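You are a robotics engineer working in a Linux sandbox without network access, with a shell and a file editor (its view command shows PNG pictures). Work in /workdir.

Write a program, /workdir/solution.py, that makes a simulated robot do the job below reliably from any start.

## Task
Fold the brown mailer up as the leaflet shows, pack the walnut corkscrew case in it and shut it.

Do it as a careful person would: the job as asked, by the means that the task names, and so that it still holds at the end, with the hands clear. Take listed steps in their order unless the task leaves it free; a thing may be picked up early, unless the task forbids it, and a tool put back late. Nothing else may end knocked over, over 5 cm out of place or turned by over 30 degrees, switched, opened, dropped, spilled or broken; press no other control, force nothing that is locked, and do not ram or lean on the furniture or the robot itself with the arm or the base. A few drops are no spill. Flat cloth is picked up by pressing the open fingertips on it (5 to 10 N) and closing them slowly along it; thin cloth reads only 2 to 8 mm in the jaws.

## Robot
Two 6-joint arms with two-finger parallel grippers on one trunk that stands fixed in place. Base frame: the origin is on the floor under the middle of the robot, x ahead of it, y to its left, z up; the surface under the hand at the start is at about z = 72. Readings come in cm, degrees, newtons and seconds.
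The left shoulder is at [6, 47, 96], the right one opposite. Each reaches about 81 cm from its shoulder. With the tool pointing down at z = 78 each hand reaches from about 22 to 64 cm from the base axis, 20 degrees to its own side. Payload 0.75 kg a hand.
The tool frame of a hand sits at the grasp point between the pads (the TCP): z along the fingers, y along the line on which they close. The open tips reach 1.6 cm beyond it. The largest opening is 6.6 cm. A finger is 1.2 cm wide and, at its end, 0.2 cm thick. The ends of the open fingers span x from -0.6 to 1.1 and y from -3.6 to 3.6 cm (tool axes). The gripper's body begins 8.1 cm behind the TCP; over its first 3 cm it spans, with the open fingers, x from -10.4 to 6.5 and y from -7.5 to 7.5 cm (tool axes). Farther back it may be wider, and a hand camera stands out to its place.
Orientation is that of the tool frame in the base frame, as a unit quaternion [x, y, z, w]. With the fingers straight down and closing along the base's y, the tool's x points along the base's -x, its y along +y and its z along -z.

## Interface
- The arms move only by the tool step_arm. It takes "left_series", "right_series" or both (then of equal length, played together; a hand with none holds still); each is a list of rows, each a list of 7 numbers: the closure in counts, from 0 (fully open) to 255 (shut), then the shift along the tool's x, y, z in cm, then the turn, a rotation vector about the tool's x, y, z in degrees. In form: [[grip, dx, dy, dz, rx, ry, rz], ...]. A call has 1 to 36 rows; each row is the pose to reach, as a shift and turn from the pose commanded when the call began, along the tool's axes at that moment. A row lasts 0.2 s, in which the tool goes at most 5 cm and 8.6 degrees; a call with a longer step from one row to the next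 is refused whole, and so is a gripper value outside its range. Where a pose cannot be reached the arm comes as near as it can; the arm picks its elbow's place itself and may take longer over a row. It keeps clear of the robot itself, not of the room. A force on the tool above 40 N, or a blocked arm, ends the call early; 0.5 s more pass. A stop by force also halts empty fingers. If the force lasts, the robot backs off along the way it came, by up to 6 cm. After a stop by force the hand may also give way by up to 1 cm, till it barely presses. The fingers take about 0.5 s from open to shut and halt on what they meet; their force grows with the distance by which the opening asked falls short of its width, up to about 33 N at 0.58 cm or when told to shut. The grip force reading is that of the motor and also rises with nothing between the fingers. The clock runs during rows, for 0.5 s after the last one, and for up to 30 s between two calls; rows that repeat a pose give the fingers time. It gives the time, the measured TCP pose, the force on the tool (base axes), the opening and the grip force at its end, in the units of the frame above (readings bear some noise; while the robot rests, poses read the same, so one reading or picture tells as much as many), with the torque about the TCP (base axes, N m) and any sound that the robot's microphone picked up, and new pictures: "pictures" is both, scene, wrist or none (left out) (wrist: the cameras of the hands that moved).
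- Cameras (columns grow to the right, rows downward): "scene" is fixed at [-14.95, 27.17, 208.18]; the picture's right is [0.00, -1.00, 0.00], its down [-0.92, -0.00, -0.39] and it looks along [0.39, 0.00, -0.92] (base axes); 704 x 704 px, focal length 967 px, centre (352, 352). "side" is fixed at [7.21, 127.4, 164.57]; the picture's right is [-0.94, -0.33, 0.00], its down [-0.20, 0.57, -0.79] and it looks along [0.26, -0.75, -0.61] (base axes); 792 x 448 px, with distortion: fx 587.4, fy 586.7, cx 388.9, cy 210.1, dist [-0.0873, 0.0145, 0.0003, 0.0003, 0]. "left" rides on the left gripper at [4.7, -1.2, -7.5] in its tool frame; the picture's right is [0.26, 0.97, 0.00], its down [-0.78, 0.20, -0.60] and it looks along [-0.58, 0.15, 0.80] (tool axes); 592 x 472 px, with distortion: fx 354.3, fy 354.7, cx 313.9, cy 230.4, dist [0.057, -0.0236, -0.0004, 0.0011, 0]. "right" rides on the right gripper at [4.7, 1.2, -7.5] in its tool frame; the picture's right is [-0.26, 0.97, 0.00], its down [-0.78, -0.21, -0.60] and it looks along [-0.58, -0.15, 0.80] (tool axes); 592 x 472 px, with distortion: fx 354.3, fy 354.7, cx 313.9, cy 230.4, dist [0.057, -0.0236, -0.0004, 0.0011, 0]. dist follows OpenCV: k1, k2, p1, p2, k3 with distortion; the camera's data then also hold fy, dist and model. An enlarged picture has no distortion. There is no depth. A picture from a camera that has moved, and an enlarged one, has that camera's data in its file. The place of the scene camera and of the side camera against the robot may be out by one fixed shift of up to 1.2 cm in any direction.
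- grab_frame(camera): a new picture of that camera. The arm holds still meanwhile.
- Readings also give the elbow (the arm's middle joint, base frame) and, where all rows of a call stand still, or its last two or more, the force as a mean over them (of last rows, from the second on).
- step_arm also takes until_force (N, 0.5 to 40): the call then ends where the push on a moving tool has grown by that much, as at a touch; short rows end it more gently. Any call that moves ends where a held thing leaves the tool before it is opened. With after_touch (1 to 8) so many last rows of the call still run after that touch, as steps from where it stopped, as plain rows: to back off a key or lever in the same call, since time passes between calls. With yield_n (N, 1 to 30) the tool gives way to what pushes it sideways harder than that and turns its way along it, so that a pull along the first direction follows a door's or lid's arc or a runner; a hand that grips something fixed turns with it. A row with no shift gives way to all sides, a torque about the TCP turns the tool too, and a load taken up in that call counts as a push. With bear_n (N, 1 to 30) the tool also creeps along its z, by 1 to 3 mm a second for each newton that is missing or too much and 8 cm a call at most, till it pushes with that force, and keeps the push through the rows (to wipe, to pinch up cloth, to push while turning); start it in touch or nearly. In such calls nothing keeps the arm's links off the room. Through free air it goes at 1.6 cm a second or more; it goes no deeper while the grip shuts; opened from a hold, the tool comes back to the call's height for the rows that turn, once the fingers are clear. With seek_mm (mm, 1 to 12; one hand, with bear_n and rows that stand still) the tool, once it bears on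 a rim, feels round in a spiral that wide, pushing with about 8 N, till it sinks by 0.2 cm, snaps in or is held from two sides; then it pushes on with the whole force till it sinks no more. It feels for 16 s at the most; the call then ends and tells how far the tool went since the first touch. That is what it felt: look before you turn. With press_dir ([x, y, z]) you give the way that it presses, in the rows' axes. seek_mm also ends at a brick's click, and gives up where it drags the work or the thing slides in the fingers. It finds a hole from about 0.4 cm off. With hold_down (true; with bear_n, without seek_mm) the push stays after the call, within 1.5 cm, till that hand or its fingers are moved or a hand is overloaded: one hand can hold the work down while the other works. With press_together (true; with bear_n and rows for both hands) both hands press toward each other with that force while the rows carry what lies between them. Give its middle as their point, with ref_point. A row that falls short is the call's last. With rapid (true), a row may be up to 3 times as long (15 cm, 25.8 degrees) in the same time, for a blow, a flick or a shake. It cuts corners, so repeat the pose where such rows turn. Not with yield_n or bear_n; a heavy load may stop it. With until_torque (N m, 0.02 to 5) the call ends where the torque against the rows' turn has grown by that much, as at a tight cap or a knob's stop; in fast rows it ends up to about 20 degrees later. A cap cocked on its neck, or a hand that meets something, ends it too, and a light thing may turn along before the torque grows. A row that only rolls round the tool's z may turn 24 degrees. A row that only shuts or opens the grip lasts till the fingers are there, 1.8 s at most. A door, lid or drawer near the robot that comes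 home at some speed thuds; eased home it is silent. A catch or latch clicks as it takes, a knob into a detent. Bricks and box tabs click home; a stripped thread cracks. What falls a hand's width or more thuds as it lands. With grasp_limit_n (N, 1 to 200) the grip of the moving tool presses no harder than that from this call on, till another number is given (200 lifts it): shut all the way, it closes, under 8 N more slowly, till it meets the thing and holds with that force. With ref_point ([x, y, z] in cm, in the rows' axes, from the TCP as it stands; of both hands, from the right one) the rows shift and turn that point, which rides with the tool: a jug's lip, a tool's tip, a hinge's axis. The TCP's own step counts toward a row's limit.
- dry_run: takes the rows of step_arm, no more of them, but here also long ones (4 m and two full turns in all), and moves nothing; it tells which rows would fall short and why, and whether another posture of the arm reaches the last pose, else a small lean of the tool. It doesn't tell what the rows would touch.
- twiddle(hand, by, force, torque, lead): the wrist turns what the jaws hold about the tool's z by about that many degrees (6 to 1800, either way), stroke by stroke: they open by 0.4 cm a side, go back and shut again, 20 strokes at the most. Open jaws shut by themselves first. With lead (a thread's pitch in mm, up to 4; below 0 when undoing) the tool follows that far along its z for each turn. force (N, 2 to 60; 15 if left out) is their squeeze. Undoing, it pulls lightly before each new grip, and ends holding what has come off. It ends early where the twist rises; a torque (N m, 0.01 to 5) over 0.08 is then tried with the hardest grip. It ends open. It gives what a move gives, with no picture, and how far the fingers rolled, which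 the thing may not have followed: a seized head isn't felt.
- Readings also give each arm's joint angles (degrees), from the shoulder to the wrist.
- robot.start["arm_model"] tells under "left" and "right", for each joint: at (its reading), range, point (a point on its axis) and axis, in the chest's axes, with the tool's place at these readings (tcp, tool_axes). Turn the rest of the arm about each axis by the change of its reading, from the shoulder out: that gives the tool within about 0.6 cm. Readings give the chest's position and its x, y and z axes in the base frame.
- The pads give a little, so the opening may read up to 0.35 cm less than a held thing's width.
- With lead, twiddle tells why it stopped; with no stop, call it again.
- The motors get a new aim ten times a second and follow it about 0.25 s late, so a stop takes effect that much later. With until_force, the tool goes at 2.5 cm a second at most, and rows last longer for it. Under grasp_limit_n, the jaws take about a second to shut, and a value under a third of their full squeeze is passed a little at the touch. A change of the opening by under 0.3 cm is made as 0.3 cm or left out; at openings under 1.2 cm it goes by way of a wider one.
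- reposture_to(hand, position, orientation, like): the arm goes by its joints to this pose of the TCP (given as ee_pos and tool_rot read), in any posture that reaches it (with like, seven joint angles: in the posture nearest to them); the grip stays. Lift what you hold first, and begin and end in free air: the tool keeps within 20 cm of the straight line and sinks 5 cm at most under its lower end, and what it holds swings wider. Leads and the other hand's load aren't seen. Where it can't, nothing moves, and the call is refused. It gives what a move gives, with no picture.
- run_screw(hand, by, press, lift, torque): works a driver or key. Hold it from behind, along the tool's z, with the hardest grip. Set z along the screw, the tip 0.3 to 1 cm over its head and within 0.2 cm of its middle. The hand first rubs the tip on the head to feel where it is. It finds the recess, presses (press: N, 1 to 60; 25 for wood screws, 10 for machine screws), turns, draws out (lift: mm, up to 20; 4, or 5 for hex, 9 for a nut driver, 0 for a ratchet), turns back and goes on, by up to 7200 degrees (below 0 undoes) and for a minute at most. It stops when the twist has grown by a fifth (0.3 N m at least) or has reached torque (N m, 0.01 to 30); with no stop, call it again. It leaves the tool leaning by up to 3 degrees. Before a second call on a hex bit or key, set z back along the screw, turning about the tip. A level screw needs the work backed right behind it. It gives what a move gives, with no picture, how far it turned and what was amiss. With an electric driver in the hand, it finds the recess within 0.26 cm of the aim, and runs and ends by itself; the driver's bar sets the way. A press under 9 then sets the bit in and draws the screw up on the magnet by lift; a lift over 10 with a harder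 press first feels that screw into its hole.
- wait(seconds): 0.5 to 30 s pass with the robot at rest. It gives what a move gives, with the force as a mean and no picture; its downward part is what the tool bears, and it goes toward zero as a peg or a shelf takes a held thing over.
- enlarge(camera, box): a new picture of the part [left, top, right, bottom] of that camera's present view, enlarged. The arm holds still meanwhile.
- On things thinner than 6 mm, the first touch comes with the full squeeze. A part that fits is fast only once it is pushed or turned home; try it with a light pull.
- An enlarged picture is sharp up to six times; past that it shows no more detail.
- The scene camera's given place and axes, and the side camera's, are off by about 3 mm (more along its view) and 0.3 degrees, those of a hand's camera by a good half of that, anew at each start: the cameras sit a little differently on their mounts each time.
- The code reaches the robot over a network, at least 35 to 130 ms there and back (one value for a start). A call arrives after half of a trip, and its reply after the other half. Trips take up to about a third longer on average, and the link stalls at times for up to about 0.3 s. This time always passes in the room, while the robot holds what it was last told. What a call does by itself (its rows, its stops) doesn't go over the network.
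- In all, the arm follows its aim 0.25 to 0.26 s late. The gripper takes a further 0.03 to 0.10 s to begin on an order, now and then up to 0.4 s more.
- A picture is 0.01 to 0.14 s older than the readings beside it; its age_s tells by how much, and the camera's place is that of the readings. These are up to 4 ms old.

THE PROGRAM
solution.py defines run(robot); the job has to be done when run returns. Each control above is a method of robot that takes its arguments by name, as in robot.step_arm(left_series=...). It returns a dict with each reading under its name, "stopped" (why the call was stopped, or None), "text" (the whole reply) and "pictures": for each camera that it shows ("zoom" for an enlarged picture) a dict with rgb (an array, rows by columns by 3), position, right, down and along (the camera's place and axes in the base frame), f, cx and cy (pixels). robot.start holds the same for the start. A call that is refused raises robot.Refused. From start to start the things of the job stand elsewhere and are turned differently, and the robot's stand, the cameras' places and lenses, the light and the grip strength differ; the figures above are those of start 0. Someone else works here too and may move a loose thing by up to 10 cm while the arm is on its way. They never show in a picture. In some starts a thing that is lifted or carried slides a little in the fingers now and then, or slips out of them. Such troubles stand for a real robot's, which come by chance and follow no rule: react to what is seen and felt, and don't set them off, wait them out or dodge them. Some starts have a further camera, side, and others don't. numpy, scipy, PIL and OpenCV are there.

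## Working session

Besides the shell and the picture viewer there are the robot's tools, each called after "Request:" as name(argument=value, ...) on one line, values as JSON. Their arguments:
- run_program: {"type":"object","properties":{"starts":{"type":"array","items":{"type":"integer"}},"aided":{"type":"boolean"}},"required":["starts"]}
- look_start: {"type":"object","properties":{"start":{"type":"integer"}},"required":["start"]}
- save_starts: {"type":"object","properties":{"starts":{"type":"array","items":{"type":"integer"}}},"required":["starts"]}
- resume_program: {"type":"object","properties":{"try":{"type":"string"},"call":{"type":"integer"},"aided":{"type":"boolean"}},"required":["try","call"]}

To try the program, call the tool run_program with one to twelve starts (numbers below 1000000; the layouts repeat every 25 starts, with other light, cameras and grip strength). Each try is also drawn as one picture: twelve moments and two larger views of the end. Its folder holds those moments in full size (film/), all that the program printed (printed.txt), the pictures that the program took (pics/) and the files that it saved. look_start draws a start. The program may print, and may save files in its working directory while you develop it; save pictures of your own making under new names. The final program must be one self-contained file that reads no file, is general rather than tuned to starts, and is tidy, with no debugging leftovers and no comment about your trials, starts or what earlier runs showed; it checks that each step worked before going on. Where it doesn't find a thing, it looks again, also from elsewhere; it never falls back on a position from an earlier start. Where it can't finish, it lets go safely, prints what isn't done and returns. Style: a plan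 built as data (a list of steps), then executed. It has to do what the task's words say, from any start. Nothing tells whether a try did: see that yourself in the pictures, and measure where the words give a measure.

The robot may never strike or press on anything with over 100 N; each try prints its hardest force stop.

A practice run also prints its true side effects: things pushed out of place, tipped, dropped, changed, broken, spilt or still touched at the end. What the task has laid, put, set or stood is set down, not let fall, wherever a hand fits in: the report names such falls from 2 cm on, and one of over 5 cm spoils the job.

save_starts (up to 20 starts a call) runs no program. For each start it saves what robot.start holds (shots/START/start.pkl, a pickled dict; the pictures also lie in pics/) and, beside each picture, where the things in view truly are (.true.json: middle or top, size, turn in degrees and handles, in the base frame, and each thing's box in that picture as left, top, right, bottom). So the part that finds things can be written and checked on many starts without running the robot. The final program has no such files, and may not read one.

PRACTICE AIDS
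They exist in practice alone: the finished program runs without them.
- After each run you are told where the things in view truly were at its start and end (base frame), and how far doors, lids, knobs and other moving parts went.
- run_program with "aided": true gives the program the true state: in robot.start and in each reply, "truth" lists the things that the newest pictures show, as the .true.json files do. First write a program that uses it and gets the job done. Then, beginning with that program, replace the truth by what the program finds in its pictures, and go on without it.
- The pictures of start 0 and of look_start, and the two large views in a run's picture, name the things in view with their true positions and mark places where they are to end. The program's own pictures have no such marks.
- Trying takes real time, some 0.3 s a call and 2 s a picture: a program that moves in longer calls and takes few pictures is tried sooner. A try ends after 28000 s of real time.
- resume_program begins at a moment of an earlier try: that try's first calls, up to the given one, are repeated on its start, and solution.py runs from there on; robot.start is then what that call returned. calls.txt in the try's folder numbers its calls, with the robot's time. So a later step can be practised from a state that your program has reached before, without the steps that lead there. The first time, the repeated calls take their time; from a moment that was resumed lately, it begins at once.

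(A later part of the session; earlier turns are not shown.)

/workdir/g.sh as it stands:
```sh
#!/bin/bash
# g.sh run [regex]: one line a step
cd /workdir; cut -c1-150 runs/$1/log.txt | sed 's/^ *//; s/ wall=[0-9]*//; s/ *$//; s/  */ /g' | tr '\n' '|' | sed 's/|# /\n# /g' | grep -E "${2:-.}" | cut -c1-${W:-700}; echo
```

```bash
cd /workdir && W=420 ./g.sh 077_start48 | tail -22 | sed 's/ g[0-9.]* / /g'; echo; W=400 ./g.sh 077_start49
```

```text
# raise the back wall t=574 call=286|held R(0.2 -0.0 -0.1) F18 B=38 F=86 @35.2,3.5 -84|upright L(-0.1 -0.3 -0.3) F17 H(0.2 -0.0 -0.1)F19 B=114 F=86 lid=8 @35.0,3.5 -84|over L(0.9 -1.5 1.3) F32 H(0.2 0.0 -0.1)F22 B=143 F=85 lbe=-10 lid=21 rbe=-10 @35.0,3.5 -84|off H(0.2 -0.0 -0.1)F19 B=89 F=82 lbe=-15 lid=9 rbe=-15 @34.9,3.5 -84|=> B=88 lbe=-13 lid=11 rbe=-13 @34.6,4.0 -84
# set the mailer square for the ears and side walls t=619 call=302|gripped R(-0.1 0.2 -0.1) F13 B=87 F=88 rbe=-15 @35.1,3.5 -84|=> @37.9,2.3 -89
# fold in the left back ear t=639 call=313|gripped R(-0.1 -0.0 -0.1) F14 B=86 F=88 rbe=-15 @38.2,1.9 -89|over L(-0.3 0.4 -0.1) F10 H(-0.1 -0.1 -0.1)F10 B=77 F=88 lbe=155 rbe=-15 @38.1,1.8 -89|off H(-0.1 -0.1 -0.1)F14 B=77 F=88 lbe=93 rbe=-15 @38.1,1.8 -89|=> B=77 lbe=92 @37.9,2.4 -89
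# fold in the left front ear t=682 call=328|gripped R(-0.1 0.1 0.0) F12 B=77 F=88 rbe=-15 @38.2,1.8 -89|over L(0.2 -0.4 -0.1) F10 H(-0.1 0.1 0.0)F12 B=77 F=88 lfe=164 rbe=-15 @38.2,1.8 -89|off H(-0.1 0.1 -0.0)F12 B=77 F=88 lfe=97 rbe=-15 @38.2,1.8 -89|=> lfe=97 @38.0,2.3 -89
# fold in the right back ear t=724 call=343|gripped L(0.1 0.2 0.2) F15 B=77 F=87 rbe=-15 @38.5,1.8 -88|over R(0.3 0.6 -0.0) F11 H(0.1 0.1 0.2)F17 B=77 F=87 rbe=148 @38.5,1.9 -89|off H(0.0 0.0 0.1)F15 B=77 F=87 rbe=88 @38.4,1.9 -88|=> rbe=89 @38.2,2.4 -88
# fold in the right front ear t=766 call=358|gripped L(0.2 0.1 0.1) F14 B=77 F=88 rbe=88 @38.6,1.8 -88|over R(-0.1 -0.5 -0.2) F10 H(0.1 0.1 0.1)F13 B=77 F=88 rbe=88 rfe=163 @38.6,1.9 -88|off H(0.0 0.1 0.1)F16 B=77 F=88 rbe=88 rfe=96 @38.6,2.0 -88|=> rfe=96 @38.4,2.4 -88
# set the back wall upright t=810 call=373|gripped L(0.0 0.1 0.0) F13 B=77 F=88 rbe=88 rfe=96 @38.8,2.1 -88|nudged R(0.2 0.3 -0.1) F15 H(0.0 0.0 0.0)F15 B=93 F=89 rbe=88 rfe=96 @38.8,2.1 -88 t1|off H(0.0 0.0 0.0)F13 B=89 F=88 rbe=88 rfe=96 @38.8,2.1 -88|=> B=89 @38.5,2.6 -88
# raise the right outer wall t=839 call=387|gripped L(0.1 0.2 -0.0) F13 B=88 F=88 rbe=88 rfe=96 @39.0,2.2 -88|tilted L(-0.3 0.2 -0.2) F13 B=87 F=87 lo=3 rfe=96 @38.9,2.7 -87 t6|under R(0.2 0.7 0.1) F11 H(-0.8 0.4 1.2)F11 B=87 F=87 lo=3 rbe=88 rfe=96 @39.1,2.9 -87 t6|down R(-0.3 0.2 0.3) F10 H(-0.6 0.3 -0.1)F26 B=87 F=91 rbe=88 rfe=96 ri=10 ro=15 rt=11 @38.9,2.9 -87|up R(-0.5 -0.6 0.1) F11 H(-
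# roll in the right inner wall t=891 call=406|gripped L(0.1 0.3 0.1) F17 B=86 F=88 rbe=88 rfe=96 ro=50 @39.5,2.5 -87|t106 R(0.2 -0.1 -0.1) F14 H(0.0 0.2 0.1)F15 B=86 F=87 rbe=90 rfe=96 ri=12 ro=90 rt=98 @39.5,2.6 -88|t160 R(-0.1 0.1 0.3) F7 H(0.0 0.2 0.1)F14 B=86 F=87 rbe=90 rfe=92 ri=59 ro=90 rt=98 @39.4,2.6 -88|clamp R(-0.3 0.2 0.7) F18 H(-0.0 0.2 0.0)F15 B=86 F=87 rbe=90 rfe=90 ri=68 ro=90 rt=9
# raise the left outer wall t=939 call=425|gripped R(0.1 0.0 -0.0) F14 B=89 F=89 rbe=89 rfe=89 ri=98 ro=90 rt=81 @39.4,2.6 -88 t1|tilted R(-0.1 0.1 -0.1) F13 B=89 F=89 rbe=89 rfe=89 ri=98 ro=90 rt=81 @39.4,2.7 -87 t7|under L(-0.8 0.6 0.1) F11 H(0.7 0.4 0.4)F11 B=89 F=89 rbe=89 rfe=89 ri=98 ro=90 rt=81 @39.8,2.2 -88 t7|down L(0.3 0.1 0.1) F9 H(0.6 0.4 -0.1)F23 B=89 F=90 li=10 lo=20 lt=11 rbe=89 rfe
# set the mailer square for the ears and side walls t=992 call=444|gripped R(-0.1 -0.0 0.0) F12 B=89 F=90 rbe=89 rfe=89 ri=97 ro=89 @40.0,2.4 -88 t2|=> @38.1,2.4 -88
# roll in the left inner wall t=1013 call=455|gripped R(0.0 -0.0 -0.2) F13 B=89 F=90 rbe=89 rfe=89 ri=97 ro=89 @38.3,1.9 -88 t1|t106 L(-0.2 0.0 -0.2) F12 H(0.0 -0.0 -0.2)F13 B=89 F=90 li=12 lo=91 lt=99 rbe=89 rfe=89 ri=97 ro=89 @38.3,1.8 -88|t160 L(0.0 0.3 0.3) F6 H(0.1 -0.0 -0.2)F14 B=89 F=90 lfe=94 li=56 lo=90 lt=99 rbe=89 rfe=89 ri=97 ro=89 @38.3,1.8 -88|clamp L(0.3 0.2 0.5) F19 H(0.1 -0.0 -0.2
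# pack the case t=1064 call=476|band 26.1875 [0.2 0.14]|took R(0.1 -0.1 -0.5) F13 B=89 F=89 rbe=89 rfe=89 ri=97 ro=89 @38.2,1.8 -88|above R(-0.1 -0.0 0.1) F14 B=89 F=89 rfe=89 ri=97 ro=89 @38.2,1.8 -88|in R(-0.2 0.4 0.4) F15 B=89 F=89 lid=1 rbe=89 rfe=89 ri=97 ro=89 @38.3,1.8 -88|down R(0.0 0.1 -0.1) F15 B=88 F=88 lid=-6 rbe=89 rfe=89 ri=97 ro=89 @38.0,1.7 -87|open R(0.1 0.1 -0.1) F15 B=88 F=
# set the mailer square for the lid t=1090 call=492|gripped R(-0.2 0.1 -0.1) F14 B=89 F=90 lid=-2 rbe=89 ri=97 ro=89 @38.1,1.6 -86|=> @39.7,1.5 -90
# fold the right wing t=1110 call=503|gripped L(-0.0 -0.0 -0.2) F12 B=89 F=90 lid=-2 rbe=89 @40.0,1.0 -90|over R(-0.1 0.4 0.4) F14 H(-0.0 -0.3 -0.2)F19 B=90 F=90 lid=-2 rbe=89 ri=97 ro=89 rw=171 @39.6,1.3 -93|off H(-0.0 -0.4 -0.2)F14 B=90 lid=-1 rbe=89 ri=97 ro=89 rw=97 @39.6,1.2 -92|=> rw=96 @39.5,1.6 -91
# fold the left wing t=1145 call=518|gripped R(0.0 -0.3 -0.4) F11 B=90 F=90 lid=-0 rbe=89 ri=97 ro=89 @39.7,1.2 -91|over L(0.1 0.3 0.2) F14 H(0.1 -0.4 -0.5)F10 B=90 F=90 lw=172 lid=-0 rbe=89 @39.4,0.9 -89|off H(0.1 -0.4 -0.5)F11 B=90 lw=98 lid=-1 rbe=89 ri=97 ro=89 @39.5,0.9 -89|=> lw=98 @39.2,1.4 -90
# fold the tuck flap t=1181 call=533|held L(-0.3 0.0 -0.2) F19 B=90 F=90 lid=-1 ri=97 @39.5,1.0 -90|gripped R(0.0 0.2 0.2) F7 H(-0.3 0.0 -0.2)F19 B=90 F=90 lid=-2 rbe=89 @39.5,0.9 -89|over R(0.1 0.1 0.2) F19 H(-0.5 0.1 -0.4)F16 lid=13 rbe=89 ri=97 ro=89 tuck=97 @40.1,0.9 -86|dwelt R(0.1 0.2 0.2) F14 H(-0.5 0.2 -0.4)F16 lid=13 rbe=89 ri=97 ro=89 tuck=97 @40.2,0.9 -86|back R(-0.1 0.2 0.2) F1 H(
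# close the lid t=1233 call=549|held L(-0.3 0.0 -0.2) F17 B=90 F=90 lid=2 ri=97 @40.2,0.9 -86|at R(-0.0 -0.1 -0.1) F5 H(-0.3 0.0 -0.2)F18 B=90 F=90 lid=2 ri=97 @40.2,0.9 -86|pushed R(0.3 0.2 -0.6) F8 H(-0.3 0.0 -0.2)F18 B=92 F=90 lid=19 ri=97 tuck=118 @40.2,0.9 -86|TXT stopped in row 7 (right hand): the held thing left the tool; the commanded pose is now the measured one|pinched R(0.7 0.5 -0.3) F3
# close the lid t=1291 call=569|held L(-0.2 -0.0 -0.1) F18 B=91 F=89 lid=91 ri=97 tuck=88 @39.6,0.5 -90|at R(-0.2 0.1 0.5) F5 H(-0.2 -0.1 -0.1)F16 B=91 F=89 lid=91 ri=97 tuck=88 @39.6,0.5 -90|pushed R(1.3 1.4 -0.5) F5 H(-0.3 -0.1 -0.1)F17 B=91 F=89 lid=91 ri=97 tuck=89 @39.6,0.5 -90|pinched R(0.7 -0.1 -0.7) F14 H(-0.2 -0.1 -0.1)F19 B=91 F=89 lid=91 ri=97 tuck=89 @39.6,0.5 -90|entered R(0.5 0.7 0.4
# close the lid t=1341 call=587|held L(-0.3 0.1 -0.2) F18 B=91 F=89 lid=91 ri=97 tuck=88 @39.5,0.5 -90|at R(-0.2 -0.0 0.2) F5 H(-0.3 0.1 -0.2)F19 B=91 F=89 lid=91 ri=97 tuck=88 @39.5,0.5 -90|pushed R(1.1 1.5 -0.4) F5 H(-0.4 0.1 -0.2)F17 B=91 F=89 lid=91 ri=97 tuck=88 @39.5,0.5 -90|pinched R(0.4 0.1 -0.6) F13 H(-0.4 0.1 -0.2)F18 B=91 F=89 lid=91 ri=97 tuck=88 @39.5,0.5 -90|entered R(0.4 0.7 0.4) g2
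# close the lid t=1392 call=605|held L(-0.2 0.1 -0.1) F16 B=91 F=89 lid=91 ri=97 tuck=88 @39.5,0.6 -91|at R(-0.2 -0.1 0.1) F5 H(-0.3 0.1 -0.1)F16 B=91 F=89 lid=91 ri=97 tuck=88 @39.5,0.6 -91|pushed R(1.1 1.5 -0.5) F5 H(-0.3 0.0 -0.1)F18 B=91 F=89 lid=91 ri=97 tuck=88 @39.5,0.6 -91|pinched R(0.6 0.2 -0.7) F13 H(-0.3 0.0 -0.1)F18 B=91 F=89 lid=91 ri=97 tuck=88 @39.4,0.6 -91|entered R(0.5 0.8 0.4) g2


=> LOOK FAILED the flat mailer is not in sight|=> @31.2,12.7 -105 case@58.3,-5.0 19
# calibrate the left arm t=6 call=6|=> LOOK FAILED the flat mailer is not in sight|=> @31.2,12.7 -105|=> LOOK FAILED the flat mailer is not in sight|=> @31.2,12.7 -105
# calibrate the right arm t=31 call=29|=> LOOK FAILED the flat mailer is not in sight|=> @31.2,12.7 -105|=> LOOK FAILED the flat mailer is not in sight|=> @31.2,12.7 -105
# move the case out of the way of the front wall t=57 call=52|band 24.0625 [ 1.05 -0.03]|took R(-0.1 0.3 -0.0) g4.8 F7 @31.6,12.9 -105|set R(-0.0 0.4 0.3) g6.6 F13 @31.6,12.9 -105|=> LOOK FAILED the flat mailer is not in sight|=> LOOK FAILED the flat mailer is not in sight|=> LOOK FAILED the flat mailer is not in sight|FAIL <run_path>.Failed: the flat mailer is not in sight|END Gave up: the flat m
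```

```bash
cd /workdir && cat src/d_see.py src/d_track.py
```

```text
# ---------------------------------------------------------------- pictures

class View:
    """A picture with its camera."""

    def __init__(self, picture):
        self.rgb = np.asarray(picture["rgb"])
        self.f = np.array([picture["f"], picture.get("fy", picture["f"])])
        self.centre = np.array([picture["cx"], picture["cy"]]) - 0.5
        self.dist = picture.get("dist")
        axes = np.stack([picture["right"], picture["down"], picture["along"]], 1)
        self.pose = pose(picture["position"], Rotation.from_matrix(axes).as_matrix())
        self.size = np.array(self.rgb.shape[1::-1])
        image = cv2.GaussianBlur(self.rgb.astype(np.float32), (0, 0), 0.8)
        self.light = image.mean(2)
        self.warm = np.log((image[..., 0] + 6) / (image[..., 1] + 6))
        self.green = -self.warm / 2 + np.log((image[..., 1] + 6) / (image[..., 2] + 6)) / 2

    def project(self, points, camera=None):
        c = apply(inv(self.pose if camera is None else camera), points)
        depth = np.maximum(c[..., 2], 0.3 * np.linalg.norm(c, axis=-1))
        x, y = c[..., 0] / depth, c[..., 1] / depth
        if self.dist is not None:
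            k1, k2, p1, p2, k3 = self.dist
            r = np.minimum(x * x + y * y, 2.0)
            g = 1 + r * (k1 + r * (k2 + r * k3))
            x, y = x * g + 2 * p1 * x * y + p2 * (r + 2 * x * x), y * g + p1 * (r + 2 * y * y) + 2 * p2 * x * y
        return np.stack([x, y], -1) * self.f + self.centre

    def inside(self, uv, margin=3):
        return np.all((uv > margin) & (uv < self.size - margin), -1)

    @staticmethod
    def at(image, uv):
        return map_coordinates(image, [uv[..., 1], uv[..., 0]], order=1, mode="nearest")


HALF_OUTLINE = [
    (0, -8.88), (0.55, -9.0), (0.9, -9.35), (1.07, -9.95), (8.6, -9.95), (8.6, -9.78), (10.75, -9.65), (13.28, -8.2),
    (13.28, -5.87), (12.9, -5.48), (13.72, -5.33), (13.72, -4.93), (14.3, -4.9), (18.97, -4.62), (18.97, -1),
    (19.25, -0.8), (19.25, 0.8), (18.97, 1), (18.97, 4.62), (14.3, 4.9), (13.72, 4.93), (13.72, 5.33), (12.9, 5.48),
    (13.28, 5.87), (13.28, 8.2), (10.75, 9.65), (8.6, 9.78), (8.6, 9.95), (7.8, 10), (7.8, 10.2), (8.4, 10.35),
    (9.2, 10.8), (10, 11.7), (10.8, 13), (11.63, 14.45), (11.63, 17.9), (7.8, 19.3), (7.8, 20), (7.27, 20),
    (7.27, 22.1), (7.1, 22.95), (6.68, 23.56), (6.05, 24), (5.2, 24.15), (0, 24.15)]
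OUTLINE = np.array(HALF_OUTLINE + [(-x, y) for x, y in HALF_OUTLINE[-2:0:-1]])
SLOTS = [np.array([(x - 0.235, -1.08), (x - 0.235, 1.08), (x + 0.235, 1.08), (x + 0.235, -1.08)]) for x in (-8.2, 8.2)]


def edge_points(polygons, height, step=0.3):
    """Points along the longer edges of polygons, with their outward normals."""
    points, normals = [], []
    for corners in polygons:
        for a, b in zip(corners, np.roll(corners, -1, 0)):
            length = np.linalg.norm(b - a)
            n = int(length / step) if length > 0.7 else 0
            for k in range(n):
                points.append([*(a + (b - a) * (k + 0.5) / n), height])
                normals.append([(b - a)[1] / length, (a - b)[0] / length, 0])
    return np.array(points), np.array(normals)


BLANK_EDGE = edge_points([OUTLINE] + SLOTS, CARD)


def plan_view(view, height, scale):
    """Pixels of a grid of table places, with the grid's first corner."""
    corner = np.array([5.0, -45.0])
    x, y = np.meshgrid(np.arange(0, 80, 1 / scale), np.arange(0, 105, 1 / scale))
    uv = view.project(np.stack([x + corner[0], y + corner[1], np.full_like(x, height)], -1))
    return uv, corner


def table_tone(warm, light):
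    """The commonest tone among the greenest parts: that of the table."""
    tones = warm[light > 0.6 * np.median(light)]
    tones = tones[tones < np.percentile(tones, 10) + 0.08]
    return np.median(tones)


def tone_round(view, place):
    """The table's tone round a place."""
    uv = view.project(place + np.mgrid[-30:31, -30:31, :1].reshape(3, -1).T)
    uv = uv[view.inside(uv)]
    return table_tone(view.at(view.warm, uv), view.at(view.light, uv))


def find_table_edge(view):
    """The y at which the table ends on the right."""
    x, y = np.meshgrid(np.arange(30, 70, 0.5), np.arange(10, -40, -0.25))
    uv = view.project(np.stack([x, y, np.full_like(x, TABLE)], -1))
    warm, green = view.at(view.warm, uv), view.at(view.green, uv)
    alike = np.abs(warm - table_tone(warm[:80], view.at(view.light, uv[:80]))) < 0.06
    table = alike & (green > np.median(green[:80][alike[:80]]) - 0.05) & view.inside(uv)
    return y[np.argmax(np.cumsum(table.mean(1) - 0.15)), 0]


def search_blank(view):
    """Rough pose of the flat blank, and how well its outline matches."""
    scale = 2
    uv, corner = plan_view(view, TABLE + CARD, scale)
    seen = view.inside(uv)
    warm, light = view.at(view.warm, uv), view.at(view.light, uv)
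    tone = warm - table_tone(warm[seen], light[seen])
    score = ((tone > 0.27) & (tone < 0.65)).astype(np.float32) - (tone < 0.07) * (light > 0.7 * np.median(light[seen]))
    score = cv2.copyMakeBorder((score * seen).astype(np.float32), 60, 60, 60, 60, cv2.BORDER_CONSTANT)
    best = (-1, None)
    for yaw in range(0, 360, 3):
        inner = np.zeros((121, 121), np.uint8)
        cv2.fillPoly(inner, [np.int32((OUTLINE @ rot_z(yaw)[:2, :2].T * scale + 60) * 16)], 1, shift=4)
        ring = cv2.dilate(inner, np.ones((9, 9), np.uint8)) - inner
        shape = (inner / inner.sum() - ring / ring.sum()).astype(np.float32) / 2
        _, top, _, where = cv2.minMaxLoc(cv2.matchTemplate(score, shape, cv2.TM_CCORR))
        if top > best[0]:
            best = (top, flat(*(corner + np.array(where) / scale), yaw))
    return best[1], best[0]


def find_edges(view, camera, points, normals, reach):
    """Where the board truly ends near each model point: the points used, their pixels and the edges' normals."""
    uv = view.project(points, camera)
    along = view.project(points + 0.02 * np.cross([0, 0, 1], normals), camera) - uv
    across = along[:, ::-1] * [1, -1] / (np.linalg.norm(along, axis=1)[:, None] + 1e-9)
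    across *= np.sign(((view.project(points + 0.02 * normals, camera) - uv) * across).sum(1))[:, None]
    rays = points - camera[:3, 3]
    use = np.flatnonzero(view.inside(uv) & (rays @ camera[:3, 2] > 0.6 * np.linalg.norm(rays, axis=1)))
    if len(use) < 10:
        return use[:0], uv[:0], across[:0]
    steps = np.arange(-reach - 5, reach + 5.1, 0.5)
    line = uv[use, None] + steps[None, :, None] * across[use, None]
    warm, light = view.at(view.warm, line), view.at(view.light, line)
    red = np.maximum(warm - np.percentile(warm, 5) - 0.15, 0) * light
    fall = red[:, 8:-12] - red[:, 12:-8]
    fall = fall * (warm[:, :-20] - warm[:, 20:] > 0.2) * (light[:, 20:] > 0.45 * light[:, :-20])
    k = np.clip(fall.argmax(1), 1, fall.shape[1] - 2)
    a, b, c = (fall[np.arange(len(k)), k + i] for i in (-1, 0, 1))
    offset = steps[10:-10][k] + 0.6 + 0.25 * np.clip((a - c) / np.minimum(a - 2 * b + c, -1e-6), -1, 1)
    good = b > 0.06 * np.median(light[:, :-20])
    return use[good], (uv[use] + offset[:, None] * across[use])[good], across[use][good]


def fit_outline(view, camera_of, spread, reaches):
    """Fit the parameters of a camera pose in the blank's frame to the blank's outline."""
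    points, normals = BLANK_EDGE
    x, found = np.zeros(len(spread)), None
    for reach in reaches:
        use, uv, across = found = find_edges(view, camera_of(x), points, normals, reach)
        if len(use) < 25:
            return None

        def misfit(x):
            return np.r_[((view.project(points[use], camera_of(x)) - uv) * across).sum(1), x / spread]

        fit = least_squares(misfit, x, loss="cauchy", f_scale=max(0.7, reach / 5))
        x, close = fit.x, np.abs(fit.fun[:len(use)]) < 1.2
    return x, (points[found[0][close]], found[1][close], found[2][close])


# ---------------------------------------------------------------- following the mailer as it is folded

NAMES = list(PANELS)
CREASES = NAMES[1:]      # each is named after the panel that it carries
FOLDS = {"front": (0, 110, 2.5), "back": (0, 105, 1.5), "lid": (-12, 93, 1.5), "tuck": (-8, 120, 3), "ear": (-40, 125, 3),
         "outer": (0, 92, 2), "top": (0, 104, 3), "inner": (0, 110, 3), "wing": (-8, 125, 3)}     # least, most, step of a search


def fold_range(crease):
    return FOLDS[crease.split()[-1]][:2]


def lineage(name):
    """The creases between a panel and the base."""
    return [] if name == "base" else [name] + lineage(PANELS[name][0])


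def list_rims(step=0.55):
    """Points along both edges of each panel's rim: panel, crease that it lies on or 0, place, direction and outward."""
    hinges = [(k, NAMES.index(parent), np.array(point), np.array(axis), np.dot(outline, axis))
              for k, (parent, point, axis, outline) in enumerate(PANELS.values()) if parent]
    rims = []
    for k, panel in enumerate(PANELS.values()):
        corners = np.array(panel[3], float)
        turn = np.sign(cv2.contourArea(np.float32(corners), True))
        for a, b in zip(corners, np.roll(corners, -1, 0)):
            n = round(np.linalg.norm(b - a) / step)
            for s in np.arange(0.5, n) / max(n, 1):
                p, t = a + s * (b - a), unit(b - a)
                crease = [child for child, parent, point, axis, span in hinges if k in (child, parent)
                          and abs((p - point) @ (axis[1], -axis[0])) < 0.15 and span.min() < p @ axis < span.max()]
                rims += [(k, sum(crease[:1]), *p, z, *t, 0, turn * t[1], -turn * t[0], np.sign(z - 0.1)) for z in (0, CARD)]
    rims = np.array(rims)
    return rims[:, 0].astype(int), rims[:, 1].astype(int), rims[:, 2:5], rims[:, 5:8], rims[:, 8:]


def panel_chart():
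    """For each panel, a chart of the flat blank in millimetres that is set where the panel lies."""
    chart = np.zeros((len(PANELS), 400, 400), np.uint8)
    for layer, panel in zip(chart, PANELS.values()):
        cv2.fillPoly(layer, [np.int32(np.round(10 * (np.array(panel[3]) + (20, 12))))], 1)
        cv2.erode(layer, np.ones((3, 3), np.uint8), layer)
    return chart.astype(bool)


RIM_PANEL, RIM_CREASE, *RIM_LINES = list_rims()
CHART = panel_chart()
CARRIES = np.array([[crease in lineage(name) for crease in NAMES] for name in NAMES])
HINGES = np.array([[(*point, CARD / 2), (*axis, 0)] for _, point, axis, _ in PANELS.values()])
FACES = [np.array([[(x, y, z) for x, y in panel[3]] for z in (0, CARD)]) for panel in PANELS.values()]
BAND = 2.5      # half the length of the red band round the case
RED = 0.58      # by how much it is warmer in tone than the table, at least
CASE_EDGES = np.array([[(*(half[1] * out + s * along)[:2], z), along, out] for z in (0, CASE[2])
                       for turn, half in zip((0, 90, 180, 270), ((6.25, 2.4), (2.4, 6.25)) * 2)
                       for along, out in [rot_z(turn).T[:2]] for s in np.arange(0.4 - half[0], half[0] - 0.3, 0.5)])


def placed_panels(box, angles):
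    poses = panel_poses(angles)
    return box @ np.array([poses[name] for name in NAMES])


def unhidden(poses, eye, points):
    """Which points no panel hides from the eye."""
    back = np.linalg.inv(poses)
    eyes = (back[:, :3, :3] @ eye + back[:, :3, 3])[:, :, None]
    local = back[:, :3, :3] @ points.T + back[:, :3, 3:]
    clear = np.ones(len(points), bool)
    for z in (0, CARD):
        share = (z - local[:, 2]) / (eyes[:, 2] - local[:, 2] + 1e-9)
        panel, k = np.nonzero((share > 5e-4) & (share < 0.4))
        hit = local[panel, :2, k] + share[panel, k, None] * (eyes[panel, :2, 0] - local[panel, :2, k])
        column, row = np.clip(10 * (hit + (20, 12)) + 0.5, 0, 399).astype(int).T
        clear[k[CHART[panel, row, column]]] = False
    return clear


class Evidence:
    """What a picture tells of brown things on the table: where they lie and where edges run."""

    def __init__(self, view, near, table=None):
        self.view, self.scale = view, view.f[0] / np.linalg.norm(near - view.pose[:3, 3])     # pixels a centimetre
        self.table = tone_round(view, near) if table is None else table
        self.tone = view.warm - self.table
        brown = np.clip((self.tone - 0.19) / 0.1, -1, 1).astype(np.float32)
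        self.small = cv2.resize(brown, None, fx=0.5, fy=0.5, interpolation=cv2.INTER_AREA)
        layers = np.log(view.light + 8), cv2.GaussianBlur(brown, (0, 0), 1)
        self.slopes = np.dstack([cv2.Sobel(a, cv2.CV_32F, dx, 1 - dx, scale=1 / 8) for a in layers for dx in (1, 0)])

    def lines(self, points, along, outward):
        """Pixels of points on edges, the edges' outward normals in the picture and their foreshortening."""
        uv, ahead, beside = self.view.project(np.stack([points, points + 0.01 * along, points + 0.01 * outward]))
        across = (ahead - uv)[:, ::-1] * [1, -1]
        length = np.linalg.norm(across, axis=1) + 1e-9
        across *= (np.where(((beside - uv) * across).sum(1) < 0, -1, 1) / length)[:, None]
        return uv, across, self.view.inside(uv) * length * 100 / self.scale

    def support(self, uv, across, offsets):
        """How much the picture looks like an edge at offsets, in centimetres, from each point."""
        at = np.float32(uv[:, None] + self.scale * offsets[:, None] * across[:, None])
        slopes = cv2.remap(self.slopes, at, None, cv2.INTER_LINEAR).reshape(*at.shape[:2], 2, 2)
        shade, tone = np.einsum("nkcd,nd->cnk", slopes, across)
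        return shade ** 2 / (shade ** 2 + 0.03 ** 2) + np.clip(-3 * tone, 0, 1.5)

    def follow(self, points, along, outward, weight, motions, spread, reach):
        """Change of a model's parameters that lays its edges on those of the picture."""
        uv, across, length = self.lines(points, along, outward)
        moved = self.view.project(points[:, None] + 0.01 * motions) - uv[:, None]
        slope = np.einsum("nkd,nd->nk", moved, across) * 100 / self.scale
        offsets = np.arange(-3 * reach, 3.01 * reach, max(reach / 5, 0.8 / self.scale))
        support, change = self.support(uv, across, offsets) ** 2, np.zeros(len(spread))
        for width in np.linspace(reach, reach / 2.5, 8):
            pull = support * np.exp(-0.5 * ((offsets - (slope @ change)[:, None]) / width) ** 2)
            total = pull.sum(1) + 1e-9
            trust = weight * length * total / (total + 0.15 * 0.2 / np.ptp(offsets[:2])) / (0.25 + width) ** 2
            change = np.linalg.solve((slope.T * trust) @ slope + np.diag(spread ** -2.0), slope.T @ (trust * (pull @ offsets) / total))
        return change

    def cover(self, poses):
        """The mailer's silhouette at half the picture's size."""
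        mask = np.zeros(self.small.shape, np.uint8)
        for T, faces in zip(poses, FACES):
            corners = self.view.project(apply(T, faces)).reshape(-1, 2)
            cv2.fillConvexPoly(mask, cv2.convexHull(np.int32(8 * corners - 4)), 1, shift=4)
        return mask

    def rims(self, poses, angles):
        """The edges in sight: their panels, places, directions, outward directions and weights."""
        R = poses[RIM_PANEL, :3, :3]
        points, along, outward = (np.einsum("nij,nj->ni", R, part) for part in RIM_LINES)
        points = points + poses[RIM_PANEL, :3, 3]
        weight = 0.55 * np.clip(np.abs([90] + [angles[name] for name in CREASES]) / 30 - 0.5, 0, 1)[RIM_CREASE]
        use = np.flatnonzero(weight)
        use = use[unhidden(poses, self.view.pose[:3, 3], points[use])]
        return RIM_PANEL[use], points[use], along[use], outward[use], weight[use]

    def crowding(self, uv, across, length):
        """How many edges fall on the same line of the picture at each point."""
        a, b = cKDTree(uv).query_pairs(0.55 * self.scale, output_type="ndarray").T
        step, alike = (uv[b] - uv[a]) / self.scale, (across[a] * across[b]).sum(1) ** 8
        beside = np.abs((step * across[a]).sum(1))
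        ahead = np.sqrt(np.maximum((step ** 2).sum(1) - beside ** 2, 0))
        shared = alike * np.exp(-0.5 * (beside / 0.14) ** 2) * np.maximum(1 - ahead / (0.275 * (length[a] + length[b]) + 1e-6), 0)
        return 1 + np.bincount(np.r_[a, b], np.tile(shared, 2), len(uv))

    def score(self, box, angles):
        """How well a state of the mailer explains the picture."""
        poses = placed_panels(box, angles)
        _, *lines, weight = self.rims(poses, angles)
        uv, across, length = self.lines(*lines)
        edges = self.support(uv, across, np.array([-0.09, 0, 0.09])).mean(1)
        area = 4 * cv2.sumElems(self.small * self.cover(poses))[0] / self.scale ** 2
        return (weight * length / self.crowding(uv, across, length)) @ (edges - 0.3) + area

    def merit(self, box, angles, expected):
        return self.score(box, angles) - 4 * sum(min(abs(angles[name] - expected[name]) / 25, 1) for name in CREASES)

    def search(self, box, angles):
        """Rough pose of the mailer within a hand's width of a pose, by its silhouette."""
        def shifted(turn):
            B = box @ pose(R=rot_z(turn))
            mask = self.cover(placed_panels(B, angles))
            x, y, w, h = cv2.boundingRect(mask)
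            shape = np.float32(np.pad(mask[y:y + h, x:x + w], 4))
            shape -= 0.5 * (cv2.dilate(shape, np.ones((9, 9))) - shape)
            match = cv2.matchTemplate(padded[y:y + h + 2 * far + 8, x:x + w + 2 * far + 8], shape, cv2.TM_CCORR)
            _, top, _, where = cv2.minMaxLoc(match)
            uv = self.view.project(B[:3, 3] + np.eye(3, 3, -1))
            shift = np.linalg.solve((uv[1:] - uv[0]).T, 2.0 * (np.array(where) - far))
            return 4 * top / self.scale ** 2 - 0.1 * abs(turn) - np.linalg.norm(shift), pose((*shift, 0)) @ B

        far = int(7 * self.scale)
        padded = np.pad(self.small, far + 4)
        return max(map(shifted, range(-45, 46, 3)), key=lambda found: found[0])[1]

    def refine(self, box, angles, creases, reaches):
        """Fit the mailer's pose and some of its creases to the edges near them."""
        for reach in reaches:
            poses = placed_panels(box, angles)
            panels, points, *lines = self.rims(poses, angles)
            free = [NAMES.index(name) for name in creases]
            pivots, axes = np.einsum("kij,kcj->cki", poses[free, :3, :3], HINGES[free])
            folding = radians(1) * np.cross(axes, points[:, None] - pivots - poses[free, :3, 3]) * CARRIES[panels][:, free, None]
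            change = self.follow(points, *lines, np.hstack([sliding(box, points), folding]), np.r_[1, 1, [3] * (1 + len(free))], reach)
            box = slid(box, change)
            angles = {**angles, **{name: np.clip(angles[name] + by, *fold_range(name)) for name, by in zip(creases, change[3:])}}
        return box, angles

    def scan(self, box, angles, crease, expected):
        """The two angles of a crease that explain the picture best."""
        tries = np.arange(*fold_range(crease), FOLDS[crease.split()[-1]][2])
        merits = np.array([self.merit(box, {**angles, crease: a}, expected) for a in tries])
        best = tries[merits.argmax()]
        return best, tries[np.argmax(merits - 1e6 * (np.abs(tries - best) < 8))]

    def read(self, box, angles, expected, creases):
        """The state of the mailer, near a rough one, that explains the picture best."""
        def best(*states):
            return max(states, key=lambda state: self.merit(*state, expected))

        def polished(box, angles):
            return best((box, angles), self.refine(box, angles, creases, (0.25, 0.15)))

        box, _ = self.refine(box, angles, [], (0.8, 0.5, 0.3))
        state = best(polished(box, angles), self.refine(box, angles, creases, (0.8, 0.5, 0.3, 0.15)))
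        for crease in creases:
            box, angles = state
            for a in self.scan(box, angles, crease, expected):
                tried = {**angles, crease: a}
                for child in creases:
                    if PANELS[child][0] == crease and abs(a - angles[crease]) > 3:
                        tried[child] = self.scan(box, tried, child, expected)[0]
                state = best(state, polished(box, tried))
        return state

    def shows_mailer(self, box, angles):
        """Whether the picture is brown where the mailer would be."""
        covered = self.small[self.cover(placed_panels(box, angles)) > 0]
        return np.count_nonzero(covered > 0) > 0.8 * len(covered)

    def search_case(self):
        """Rough pose of the case, by its red band between two ends of wood."""
        scale = 2
        uv, corner = plan_view(self.view, TABLE + CASE[2], scale)
        tone = self.view.at(self.tone, uv) * self.view.inside(uv)
        red, brown = np.float32(tone > RED), np.float32(tone > 0.2)
        grid = np.stack(np.meshgrid(*[np.arange(-18, 19) / scale] * 2), -1)
        best = (-1, None)
        for yaw in range(0, 180, 5):
            x, y = np.abs(grid @ rot_z(yaw)[:2, :2]).transpose(2, 0, 1)
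            band, top, ring = ((x < a) & (y < b) for a, b in ((BAND, 2.4), (6.25, 2.4), (8, 4.2)))
            band, ends, ring = (np.float32(part / part.sum()) for part in (band, top & ~band, ring & ~top))
            match = cv2.matchTemplate(red, 2 * band - ends - ring, cv2.TM_CCORR) + cv2.matchTemplate(brown, ends - ring, cv2.TM_CCORR)
            _, top, _, where = cv2.minMaxLoc(match)
            best = max(best, (top, flat(*(corner + (np.array(where) + 18) / scale), yaw)), key=lambda found: found[0])
        return best[1]

    def fit_case(self, case):
        """Lay the case's edges on those of the picture; gives how well they match, and the pose."""
        for reach in (0.8, 0.5, 0.3, 0.2):
            points, along, outward = (CASE_EDGES @ case[:3, :3].T).transpose(1, 0, 2)
            points = points + case[:3, 3]
            weight = 0.5 * ((CASE_EDGES[:, 0, 2] > 0) | (((self.view.pose[:3, 3] - points) * outward).sum(1) > 0))
            case = slid(case, self.follow(points, along, outward, weight, sliding(case, points), np.array([2, 2, 10.0]), reach))
        uv, across, length = self.lines(points, along, outward)
        return (weight * length) @ self.support(uv, across, np.array([-0.1, 0, 0.1])).mean(1), case

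    def shows_case(self, case, within):
        """Whether the red band lies where it would with the case at this pose."""
        spots = np.mgrid[-5:5.1:0.25, -5:5.1:0.25, CASE[2]:3].reshape(3, -1).T
        uv = self.view.project(apply(case, spots))
        red = spots[self.view.inside(uv) & (self.view.at(self.tone, uv) > RED), :2]
        return 11 < len(red) * 0.25 ** 2 < 40 and np.linalg.norm(red.mean(0) * (0.6, 1)) < within

    def find_case(self):
        """Pose of the case, or None where it is not in sight."""
        rough = self.search_case()
        _, case = max((self.fit_case(rough @ pose(R=rot_z(turn))) for turn in (0, 90)), key=lambda found: found[0])
        return case if self.shows_case(case, 0.9) else None


def sliding(T, points):
    """How points of a thing on the table move with its x, its y and its turn."""
    spin = np.cross((0, 0, radians(1)), points - T[:3, 3])
    return np.stack(np.broadcast_arrays([1.0, 0, 0], [0, 1.0, 0], spin), 1)


def slid(T, change):
    return pose(T[:3, 3] + (*change[:2], 0), rot_z(change[2]) @ T[:3, :3])
```

```bash
cd /workdir && cat src/e_eyes.py; grep -h '=>' runs/077_start48/log.txt | tail -6 | cut -c1-200; for s in 26 48 30 34 38 42 28; do echo -n "$s: "; grep -h '=>' runs/077_start$s/log.txt | grep -o '[A-Za-z]*![^ ]*\( *[-0-9.]*\]\?\)\{0,0\}\|LOOK FAILED' | tr '\n' ' '; echo; done
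```

```text
# ---------------------------------------------------------------- looking and calibrating

class Eyes:
    """Finds things with the scene camera and calibrates the arms against the flat blank."""

    def __init__(self, rig):
        self.rig, self.robot = rig, rig.robot
        self.scene = View(rig.robot.start["pictures"]["scene"])
        self.camera = self.scene.pose       # the scene camera's pose, corrected once the blank is measured
        self.sights = {h: [] for h in HANDS}

    def grab(self):
        view = View(self.robot.grab_frame(camera="scene")["pictures"]["scene"])
        view.pose = self.camera
        return view

    def zoom(self, points):
        """An enlarged picture of the part of the scene that holds these points."""
        uv = self.scene.project(points, self.camera)
        middle, half = (uv.max(0) + uv.min(0)) / 2, (uv.max(0) - uv.min(0)).max() / 2 + 16
        half = min(max(half, self.scene.size.min() / 12), self.scene.size.min() / 2)
        middle = np.clip(middle, half, self.scene.size - half)
        box = [int(v) for v in (*(middle - half), *(middle + half))]
        view = View(self.robot.enlarge(camera="scene", box=box)["pictures"]["zoom"])
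        view.pose = self.camera
        return view

    def find_blank(self, full, first):
        """Pose of the flat blank; the first time, its size tells how far off the camera truly is."""
        rough, match = search_blank(full)
        if match < 0.5:
            raise Failed("the flat mailer is not in sight")
        view = self.zoom(apply(rough, np.c_[OUTLINE, np.zeros(len(OUTLINE))]))

        def placed(x):
            return rough @ pose((x[0], x[1], 0), rot_z(x[2]))

        def camera(x):
            return pose(x[3] * view.pose[:3, 2]) @ view.pose if first else view.pose

        fit = fit_outline(view, lambda x: inv(placed(x)) @ camera(x), np.array([2, 2, 5, 1.0]), (20, 8, 4, 2))
        if fit is None:
            raise Failed("the mailer's outline is not clear")
        self.camera = full.pose = camera(fit[0])
        return placed(fit[0])

    def find_mailer(self, full, box, guesses, creases):
        """Pose and angles of the mailer; of the guesses at its angles the first is the likeliest."""
        wide = Evidence(full, box[:3, 3])
        starts = [(wide.search(box, angles), angles) for angles in guesses]
        starts += [(box, angles) for B, angles in starts if np.any(np.array(apart(B, box)) > (0.5, 2))]
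        close = Evidence(self.zoom(np.vstack([apply(B, card_points(angles)) for B, angles in starts])), box[:3, 3], wide.table)
        state = max((close.read(*start, guesses[0], creases) for start in starts), key=lambda state: close.merit(*state, guesses[0]))
        if not close.shows_mailer(*state):
            raise Failed("the mailer is not in sight as it should be")
        return state

    def from_hand(self, hand, near):
        """What a hand's camera shows round a place."""
        arm = self.rig.arms[hand]
        view = View(self.robot.grab_frame(camera=hand)["pictures"][hand])
        view.pose = arm.true() @ inv(arm.read) @ view.pose @ nudge(arm.mount)
        return Evidence(view, near)

    def sight(self, hand, blank):
        """Take a picture of the blank from the hand and add it to the arm's calibration."""
        arm = self.rig.arms[hand]
        view = View(self.robot.grab_frame(camera=hand)["pictures"][hand])
        mount = inv(arm.read) @ view.pose
        guess = inv(blank) @ arm.true() @ mount @ nudge(arm.mount)
        if len(self.sights[hand]) < 2:
            guess = self.line_up(view, guess)
        fit = fit_outline(view, lambda x: guess @ nudge(x), np.array([1, 1, 1, 3, 3, 3.0]), (30, 15, 7, 3, 2))
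        if fit is None or len(fit[1][0]) < 60:
            return False
        points, uv, across = fit[1]
        self.sights[hand].append((view, arm.q, arm.read, mount, apply(blank, points), uv, across))
        self.calibrate(hand)
        return True

    @staticmethod
    def line_up(view, camera):
        """Turn a badly known camera till the blank's outline lies between board and table."""
        points, normals = BLANK_EDGE[0][:-14:3], BLANK_EDGE[1][:-14:3]
        tone = view.warm - table_tone(view.warm[::4, ::4], view.light[::4, ::4])
        score = ((tone > 0.25) * 1.0 - (tone < 0.1)) * (view.light > 0.45 * np.percentile(view.light, 80))

        def match(C):
            inner, outer = view.project(points - 0.6 * normals, C), view.project(points + 0.6 * normals, C)
            seen = view.inside(inner) & view.inside(outer)
            return (view.at(score, inner[seen]) - view.at(score, outer[seen])).sum()

        steps = np.arange(-9, 9.1, 1.5)
        return max((camera @ pose(R=rot([a, b, c])) for a in steps for b in steps for c in (-5, -2.5, 0, 2.5, 5)), key=match)

    def calibrate(self, hand):
        arm = self.rig.arms[hand]
        spread = np.array([1, 1, 1, 3, 3, 3, 1, 1, 0.6, 0.15, 0.15, 0.15, 0.2, 0.2, 0.2])

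        def misfit(x):
            arm.offset, arm.shift, arm.mount = x[:6], x[6:9], x[9:15]
            out = [x[:15] / spread, x[15:] / np.tile([0.04, 0.04, 0.04, 0.12, 0.12, 0.12], len(self.sights[hand]))]
            for own, (view, q, read, mount, points, uv, across) in zip(x[15:].reshape(-1, 6), self.sights[hand]):
                camera = arm.true_at(q, read) @ mount @ nudge(arm.mount) @ nudge(own)
                out.append(((view.project(points, camera) - uv) * across).sum(1) / 1.5)
            return np.concatenate(out)

        start = np.r_[arm.offset, arm.shift, arm.mount, np.zeros(6 * len(self.sights[hand]))]
        fit = least_squares(misfit, start, max_nfev=8)
        misfit(fit.x)


def survey_poses(arm, blank):
    """Poses from which the hand's camera sees the blank, with the wrist turned various ways."""
    middle = apply(blank, [0, 4, 0])
    ray = middle - arm.shoulder
    heading = degrees(atan2(ray[1], ray[0]))
    poses = []
    for back, height, lean, roll in ((12, 21, 0, 0), (8, 16, 10, 55), (7, 12, 25, 0), (8, 16, 10, -55), (6, 19, -12, 0)):
        R = aim(heading, lean, roll)
        for nearer in range(0, 24, 3):
            T = pose(middle + back * unit(R[:, 0] * [1, 1, 0]) - nearer * unit(ray * [1, 1, 0]) + [0, 0, height], R)
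            T[0, 3] = max(T[0, 3], 25)
            if arm.solve(pose(2 * unit(ray)) @ T) is not None:
                poses.append(T)
                break
    return poses


def parked(hand, ahead=0):
    """Where a hand waits, out of the scene camera's way."""
    return pose((29 + ahead, -SIDE[hand] * (33 + ahead / 4), TABLE + 32 + ahead / 4), aim(SIDE[hand] * (31 - ahead), 0))


    => lw=98 @39.2,1.4 -90    
    => lid=5 tuck=52 @39.9,1.4 -87    
    => lid=26 tuck=61 @39.3,1.0 -90    
    => tuck=58 @39.3,1.0 -91    
    => tuck=61 @39.2,1.0 -91    
    =>  @39.1,1.1 -92    
26: li!96 li!96 li!96 li!96 li!96 li!96 li!96 
48: 
30: lid!9 lid!9 lid!8 LOOK FAILED LOOK FAILED LOOK FAILED 
34: 
38: rt!79 rfe!89 rt!80 rfe!89 rt!80 rfe!89 rt!80 rfe!89 ri!99 rt!80 rfe!89 rt!80 rfe!89 rt!80 rfe!89 rt!80 rfe!89 rt!80 rfe!89 ri!99 
42: lt!41 lo!50 POSE![ 
28: rfe!89 rfe!89 
```

```bash
cd /workdir && W=1500 ./g.sh 077_start48 "close the lid" | head -1 | sed 's/ B=9. F=[0-9]*//g; s/ r[a-z]*=[0-9]*//g' | cut -c330-1300; cat dev/vdata.py; ls runs/077_start48/look5*.pkl runs/077_start49/*.pkl; ls dev; cat dev/vseq.py
```

```text
easured one|pinched R(0.7 0.5 -0.3) g3.0 F3 H(-0.3 0.0 -0.2)F12 lid=17 tuck=132 @39.6,0.5 -90 t1|TXT stopped in row 3 (right hand): the held thing left the tool; the commanded pose is now the measured one|entered R(0.0 0.7 0.8) g3.0 F6 H(-0.6 -0.0 -0.5)F12 lid=68 tuck=133 @39.6,0.5 -90|pressed R(0.4 -0.0 -0.4) g5.1 F8 H(-0.5 -0.0 -0.5)F9 F=89 lid=91 tuck=88 @39.6,0.5 -90|off H(-0.5 -0.0 -0.5)F9 lid=91 tuck=88 @39.6,0.5 -90|=> lid=26 tuck=61 @39.3,1.0 -90
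import pickle,glob,os,sys,time,cv2,numpy as np
src=''.join(open(f).read() for f in sorted(glob.glob('/workdir/src/[a-y]_*.py')))
exec(compile(src,'sol','exec'))
np.set_printoptions(precision=2,suppress=True,linewidth=200)
def unpack(p): return {**p,'rgb':cv2.imdecode(p['png'],-1)}
def load(f):
    d=pickle.load(open(f,'rb')); d['file']=f.split('runs/')[1][:-4]
    for k in ('full','zoom'):
        v=View(unpack(d[k])); v.pose=d['camera']; d[k]=v
    d['true']=d['D']@d['box'] if d['box'] is not None else None
    return d
def files(pat='0[67]*'): return [f for f in sorted(glob.glob(f'/workdir/runs/{pat}/look*.pkl')) if not f.split('runs/')[1].startswith(('060','062','063','064','065','066','067','069','070','071','072','073'))]
def gam(im): return (255*(im/255.)**0.75).astype(np.uint8)
def mont(ims,cols,W,name='a'):
    ims=[cv2.resize(i,(W,W),interpolation=cv2.INTER_AREA) for i in ims]
    while len(ims)%cols: ims.append(0*ims[0])
    cv2.imwrite(f'/workdir/v/{name}.png',np.vstack([np.hstack(ims[i:i+cols]) for i in range(0,len(ims),cols)])[:,:,::-1])
def overlay(d,box,angles,col=(0,255,255),im=None):
    v=d['zoom']; im=gam(v.rgb).copy() if im is None else im
    E=Evidence(v,0,box[:3,3]); _,P,T,*_=E.rims(placed_panels(box,angles),angles)
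    for a,b in zip(v.project(P-.1*T),v.project(P+.1*T)): cv2.line(im,tuple(np.int32(a*16)),tuple(np.int32(b*16)),col,1,cv2.LINE_AA,4)
    return im
def tang(d): return {n:d['angles'].get(n,0.) for n in NAMES[1:]}
runs/077_start48/look502.pkl
runs/077_start48/look517.pkl
runs/077_start48/look532.pkl
runs/077_start48/look548.pkl
runs/077_start48/look568.pkl
runs/077_start48/look586.pkl
runs/077_start49/look002.pkl
runs/077_start49/look005.pkl
runs/077_start49/look019.pkl
runs/077_start49/look022.pkl
runs/077_start49/look025.pkl
runs/077_start49/look028.pkl
runs/077_start49/look042.pkl
runs/077_start49/look045.pkl
runs/077_start49/look048.pkl
runs/077_start49/look051.pkl
runs/077_start49/look065.pkl
runs/077_start49/look067.pkl
runs/077_start49/look069.pkl
runs/077_start49/s29.pkl
runs/077_start49/s52.pkl
runs/077_start49/s6.pkl
runs/077_start49/wrist054.pkl
all.py
amp.py
devlib.py
devlib_aided.py
e1.py
e10.py
e11.py
e12.py
e12b.py
e13.py
e14.py
e15.py
e16.py
e17.py
e18.py
e19.py
e2.py
e20.py
e21.py
e22.py
e23.py
e24.py
e25.py
e26.py
e27.py
e28.py
e29.py
e3.py
e30.py
e31.py
e32.py
e33.py
e34.py
e35.py
e36.py
e37.py
e38.py
e4.py
e40.py
e41.py
e5.py
e6.py
e7.py
e8.py
e9.py
ed.py
edges.json
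f_job_046.py
f_job_051.py
f_job_059.py
f_job_060.py
f_job_068.py
f_job_friction.py
f_job_loosen.py
f_job_old.py
f_job_ratchet.py
fake.py
fake2.py
feas.py
fit0.py
fit1.py
fit2.py
fric.py
ik.py
lib0.py
mont.py
none.py
off1.py
opt.py
smoke.py
stiff.py
t1.py
t2.py
t3.py
u.py
vcase.py
vcase0.py
vdata.py
vdrv.py
vprof.py
vseq.py
vshow.py
vstat.py
vtrue.py
exec(open('/workdir/dev/vdata.py').read())
SH={n:(''.join(w[0] for w in n.split()) if ' ' in n else {'front':'F','back':'B'}.get(n,n)) for n in NAMES}
def live(angles,creases):
    return [c for c in NAMES if c in creases or (c in('back','lid') and angles['back']>20 and angles['left outer']<80) or (c=='lid' and angles['back']>20)]
def look(d,box,guesses,creases):
    tone=tone_round(d['full'],box[:3,3]); F=Evidence(d['full'],tone,box[:3,3]); Z=Evidence(d['zoom'],tone,box[:3,3])
    starts=[(F.search(box,a)[1],a) for a in guesses]
    starts+=[(box,a) for B,a in starts if np.any(np.array(apart(B,box))>(0.5,2))]
    B,A=max((Z.read(B,a,guesses[0],creases) for B,a in starts),key=lambda r:Z.merit(*r,guesses[0]))
    return (Z.score(B,A),B,A),Z
def one_run(run):
    out=[]; job=None; seen={n:0. for n in NAMES[1:]}; box=None
    for f in files(run):
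        d=load(f); b,h,_=d['before']
        hoped=dict(seen)
        if job is not None:
            hoped.update({n:h[n] for n in NAMES[1:] if h[n]!=job[n]})
            if np.any(np.array(apart(b,tb))>(.6,1)): box=b
        if max(h.values())>80 and job is None: hoped={n:h[n] for n in NAMES[1:]}; seen=dict(hoped); box=b
        st=d['step']; failed=all(hoped[c]==seen[c] for c in d['creases'])
        if not failed:
            if st=='raise the front wall': hoped.update({'left front ear':-15,'right front ear':-15})
            if st=='raise the back wall': hoped.update({'left back ear':-13,'right back ear':-13,'lid':9})
            if st=='fold the tuck flap': hoped['lid']=7
            if st=='raise the right outer wall': hoped['front']=89
            if ' ear' in st and 'fold' in st: hoped[d['creases'][0]]=96
            if 'roll in' in st:
                s=st.split()[3]
                hoped.update({s+' outer':90,s+' top':82,s+' inner':97,s+' front ear':90,s+' back ear':90} if d['angles'][s+' inner']>85 else {s+' outer':46,s+' top':42,s+' inner':68})
        job={**h,**{n:d['angles'][n] for n in d['shown']}}; tb=d['true'] if d['true'] is not None else b
        if max(hoped.values())<5 and not d['creases']: box=d['true']; continue
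        cre=live(hoped,d['creases'])
        guesses=[hoped]+([seen] if max(abs(seen[n]-hoped[n]) for n in seen)>15 else [])
        t=time.time(); (s,box,seen),Z=look(d,box,guesses,cre)
        E=inv(d['true'])@box; cov=Z.cover(placed_panels(box,seen))
        out.append(dict(file=d['file'],step=st,s=s,st=Z.score(d['true'],{**seen,**{n:d['angles'][n] for n in d['shown']}}),B=box,A=seen,e=(np.r_[E[:2,3],yaw_of(E)],{n:seen[n]-d['angles'][n] for n in d['shown']}),t=time.time()-t,true=tang(d),q=(Z.small[cov>0]<0).mean()))
    return out
def bad(r,thr,skip=()): return {SH[n]:(round(r['true'][n]),round(r['A'][n])) for n,e in r['e'][1].items() if abs(e)>thr and n not in skip}
def key(r): return r['file'][:3]+r['file'][9:].replace('/look',':')
if __name__=='__main__':
    from multiprocessing import Pool
    cv2.setNumThreads(1)
    runs=sorted({f.split('/')[3] for f in files(sys.argv[1])})
    with Pool(2) as p: R=sum(p.map(one_run,runs,1),[])
    pickle.dump(R,open('/workdir/v/R.pkl','wb'))
    print(len(R),'time',np.mean([r['t'] for r in R]),'q',np.percentile([r['q'] for r in R],[50,90,99,100]))
    e=np.array([r['e'][0] for r in R]); print('pose med',np.median(e,0),'90%',np.percentile(np.abs(e),90,0),'max',np.abs(e).max(0))
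    for n in NAMES[1:]:
        v=np.array([r['e'][1][n] for r in R if n in r['e'][1] and abs(r['true'][n])>3]); print(SH[n],len(v),np.median(v).round(1),np.percentile(np.abs(v),[90,100]).round(0),end=' | ')
    print(); last={}
    for i,r in enumerate(R):
        b=bad(r,float(sys.argv[2])); off=np.any(np.abs(r['e'][0])>(.3,.3,1.5))
        if set(b)-set(last) or off: print(i,key(r),r['step'][:24],b,f"{r['s']-r['st']:.0f}",r['e'][0] if off else '')
        last=b
```

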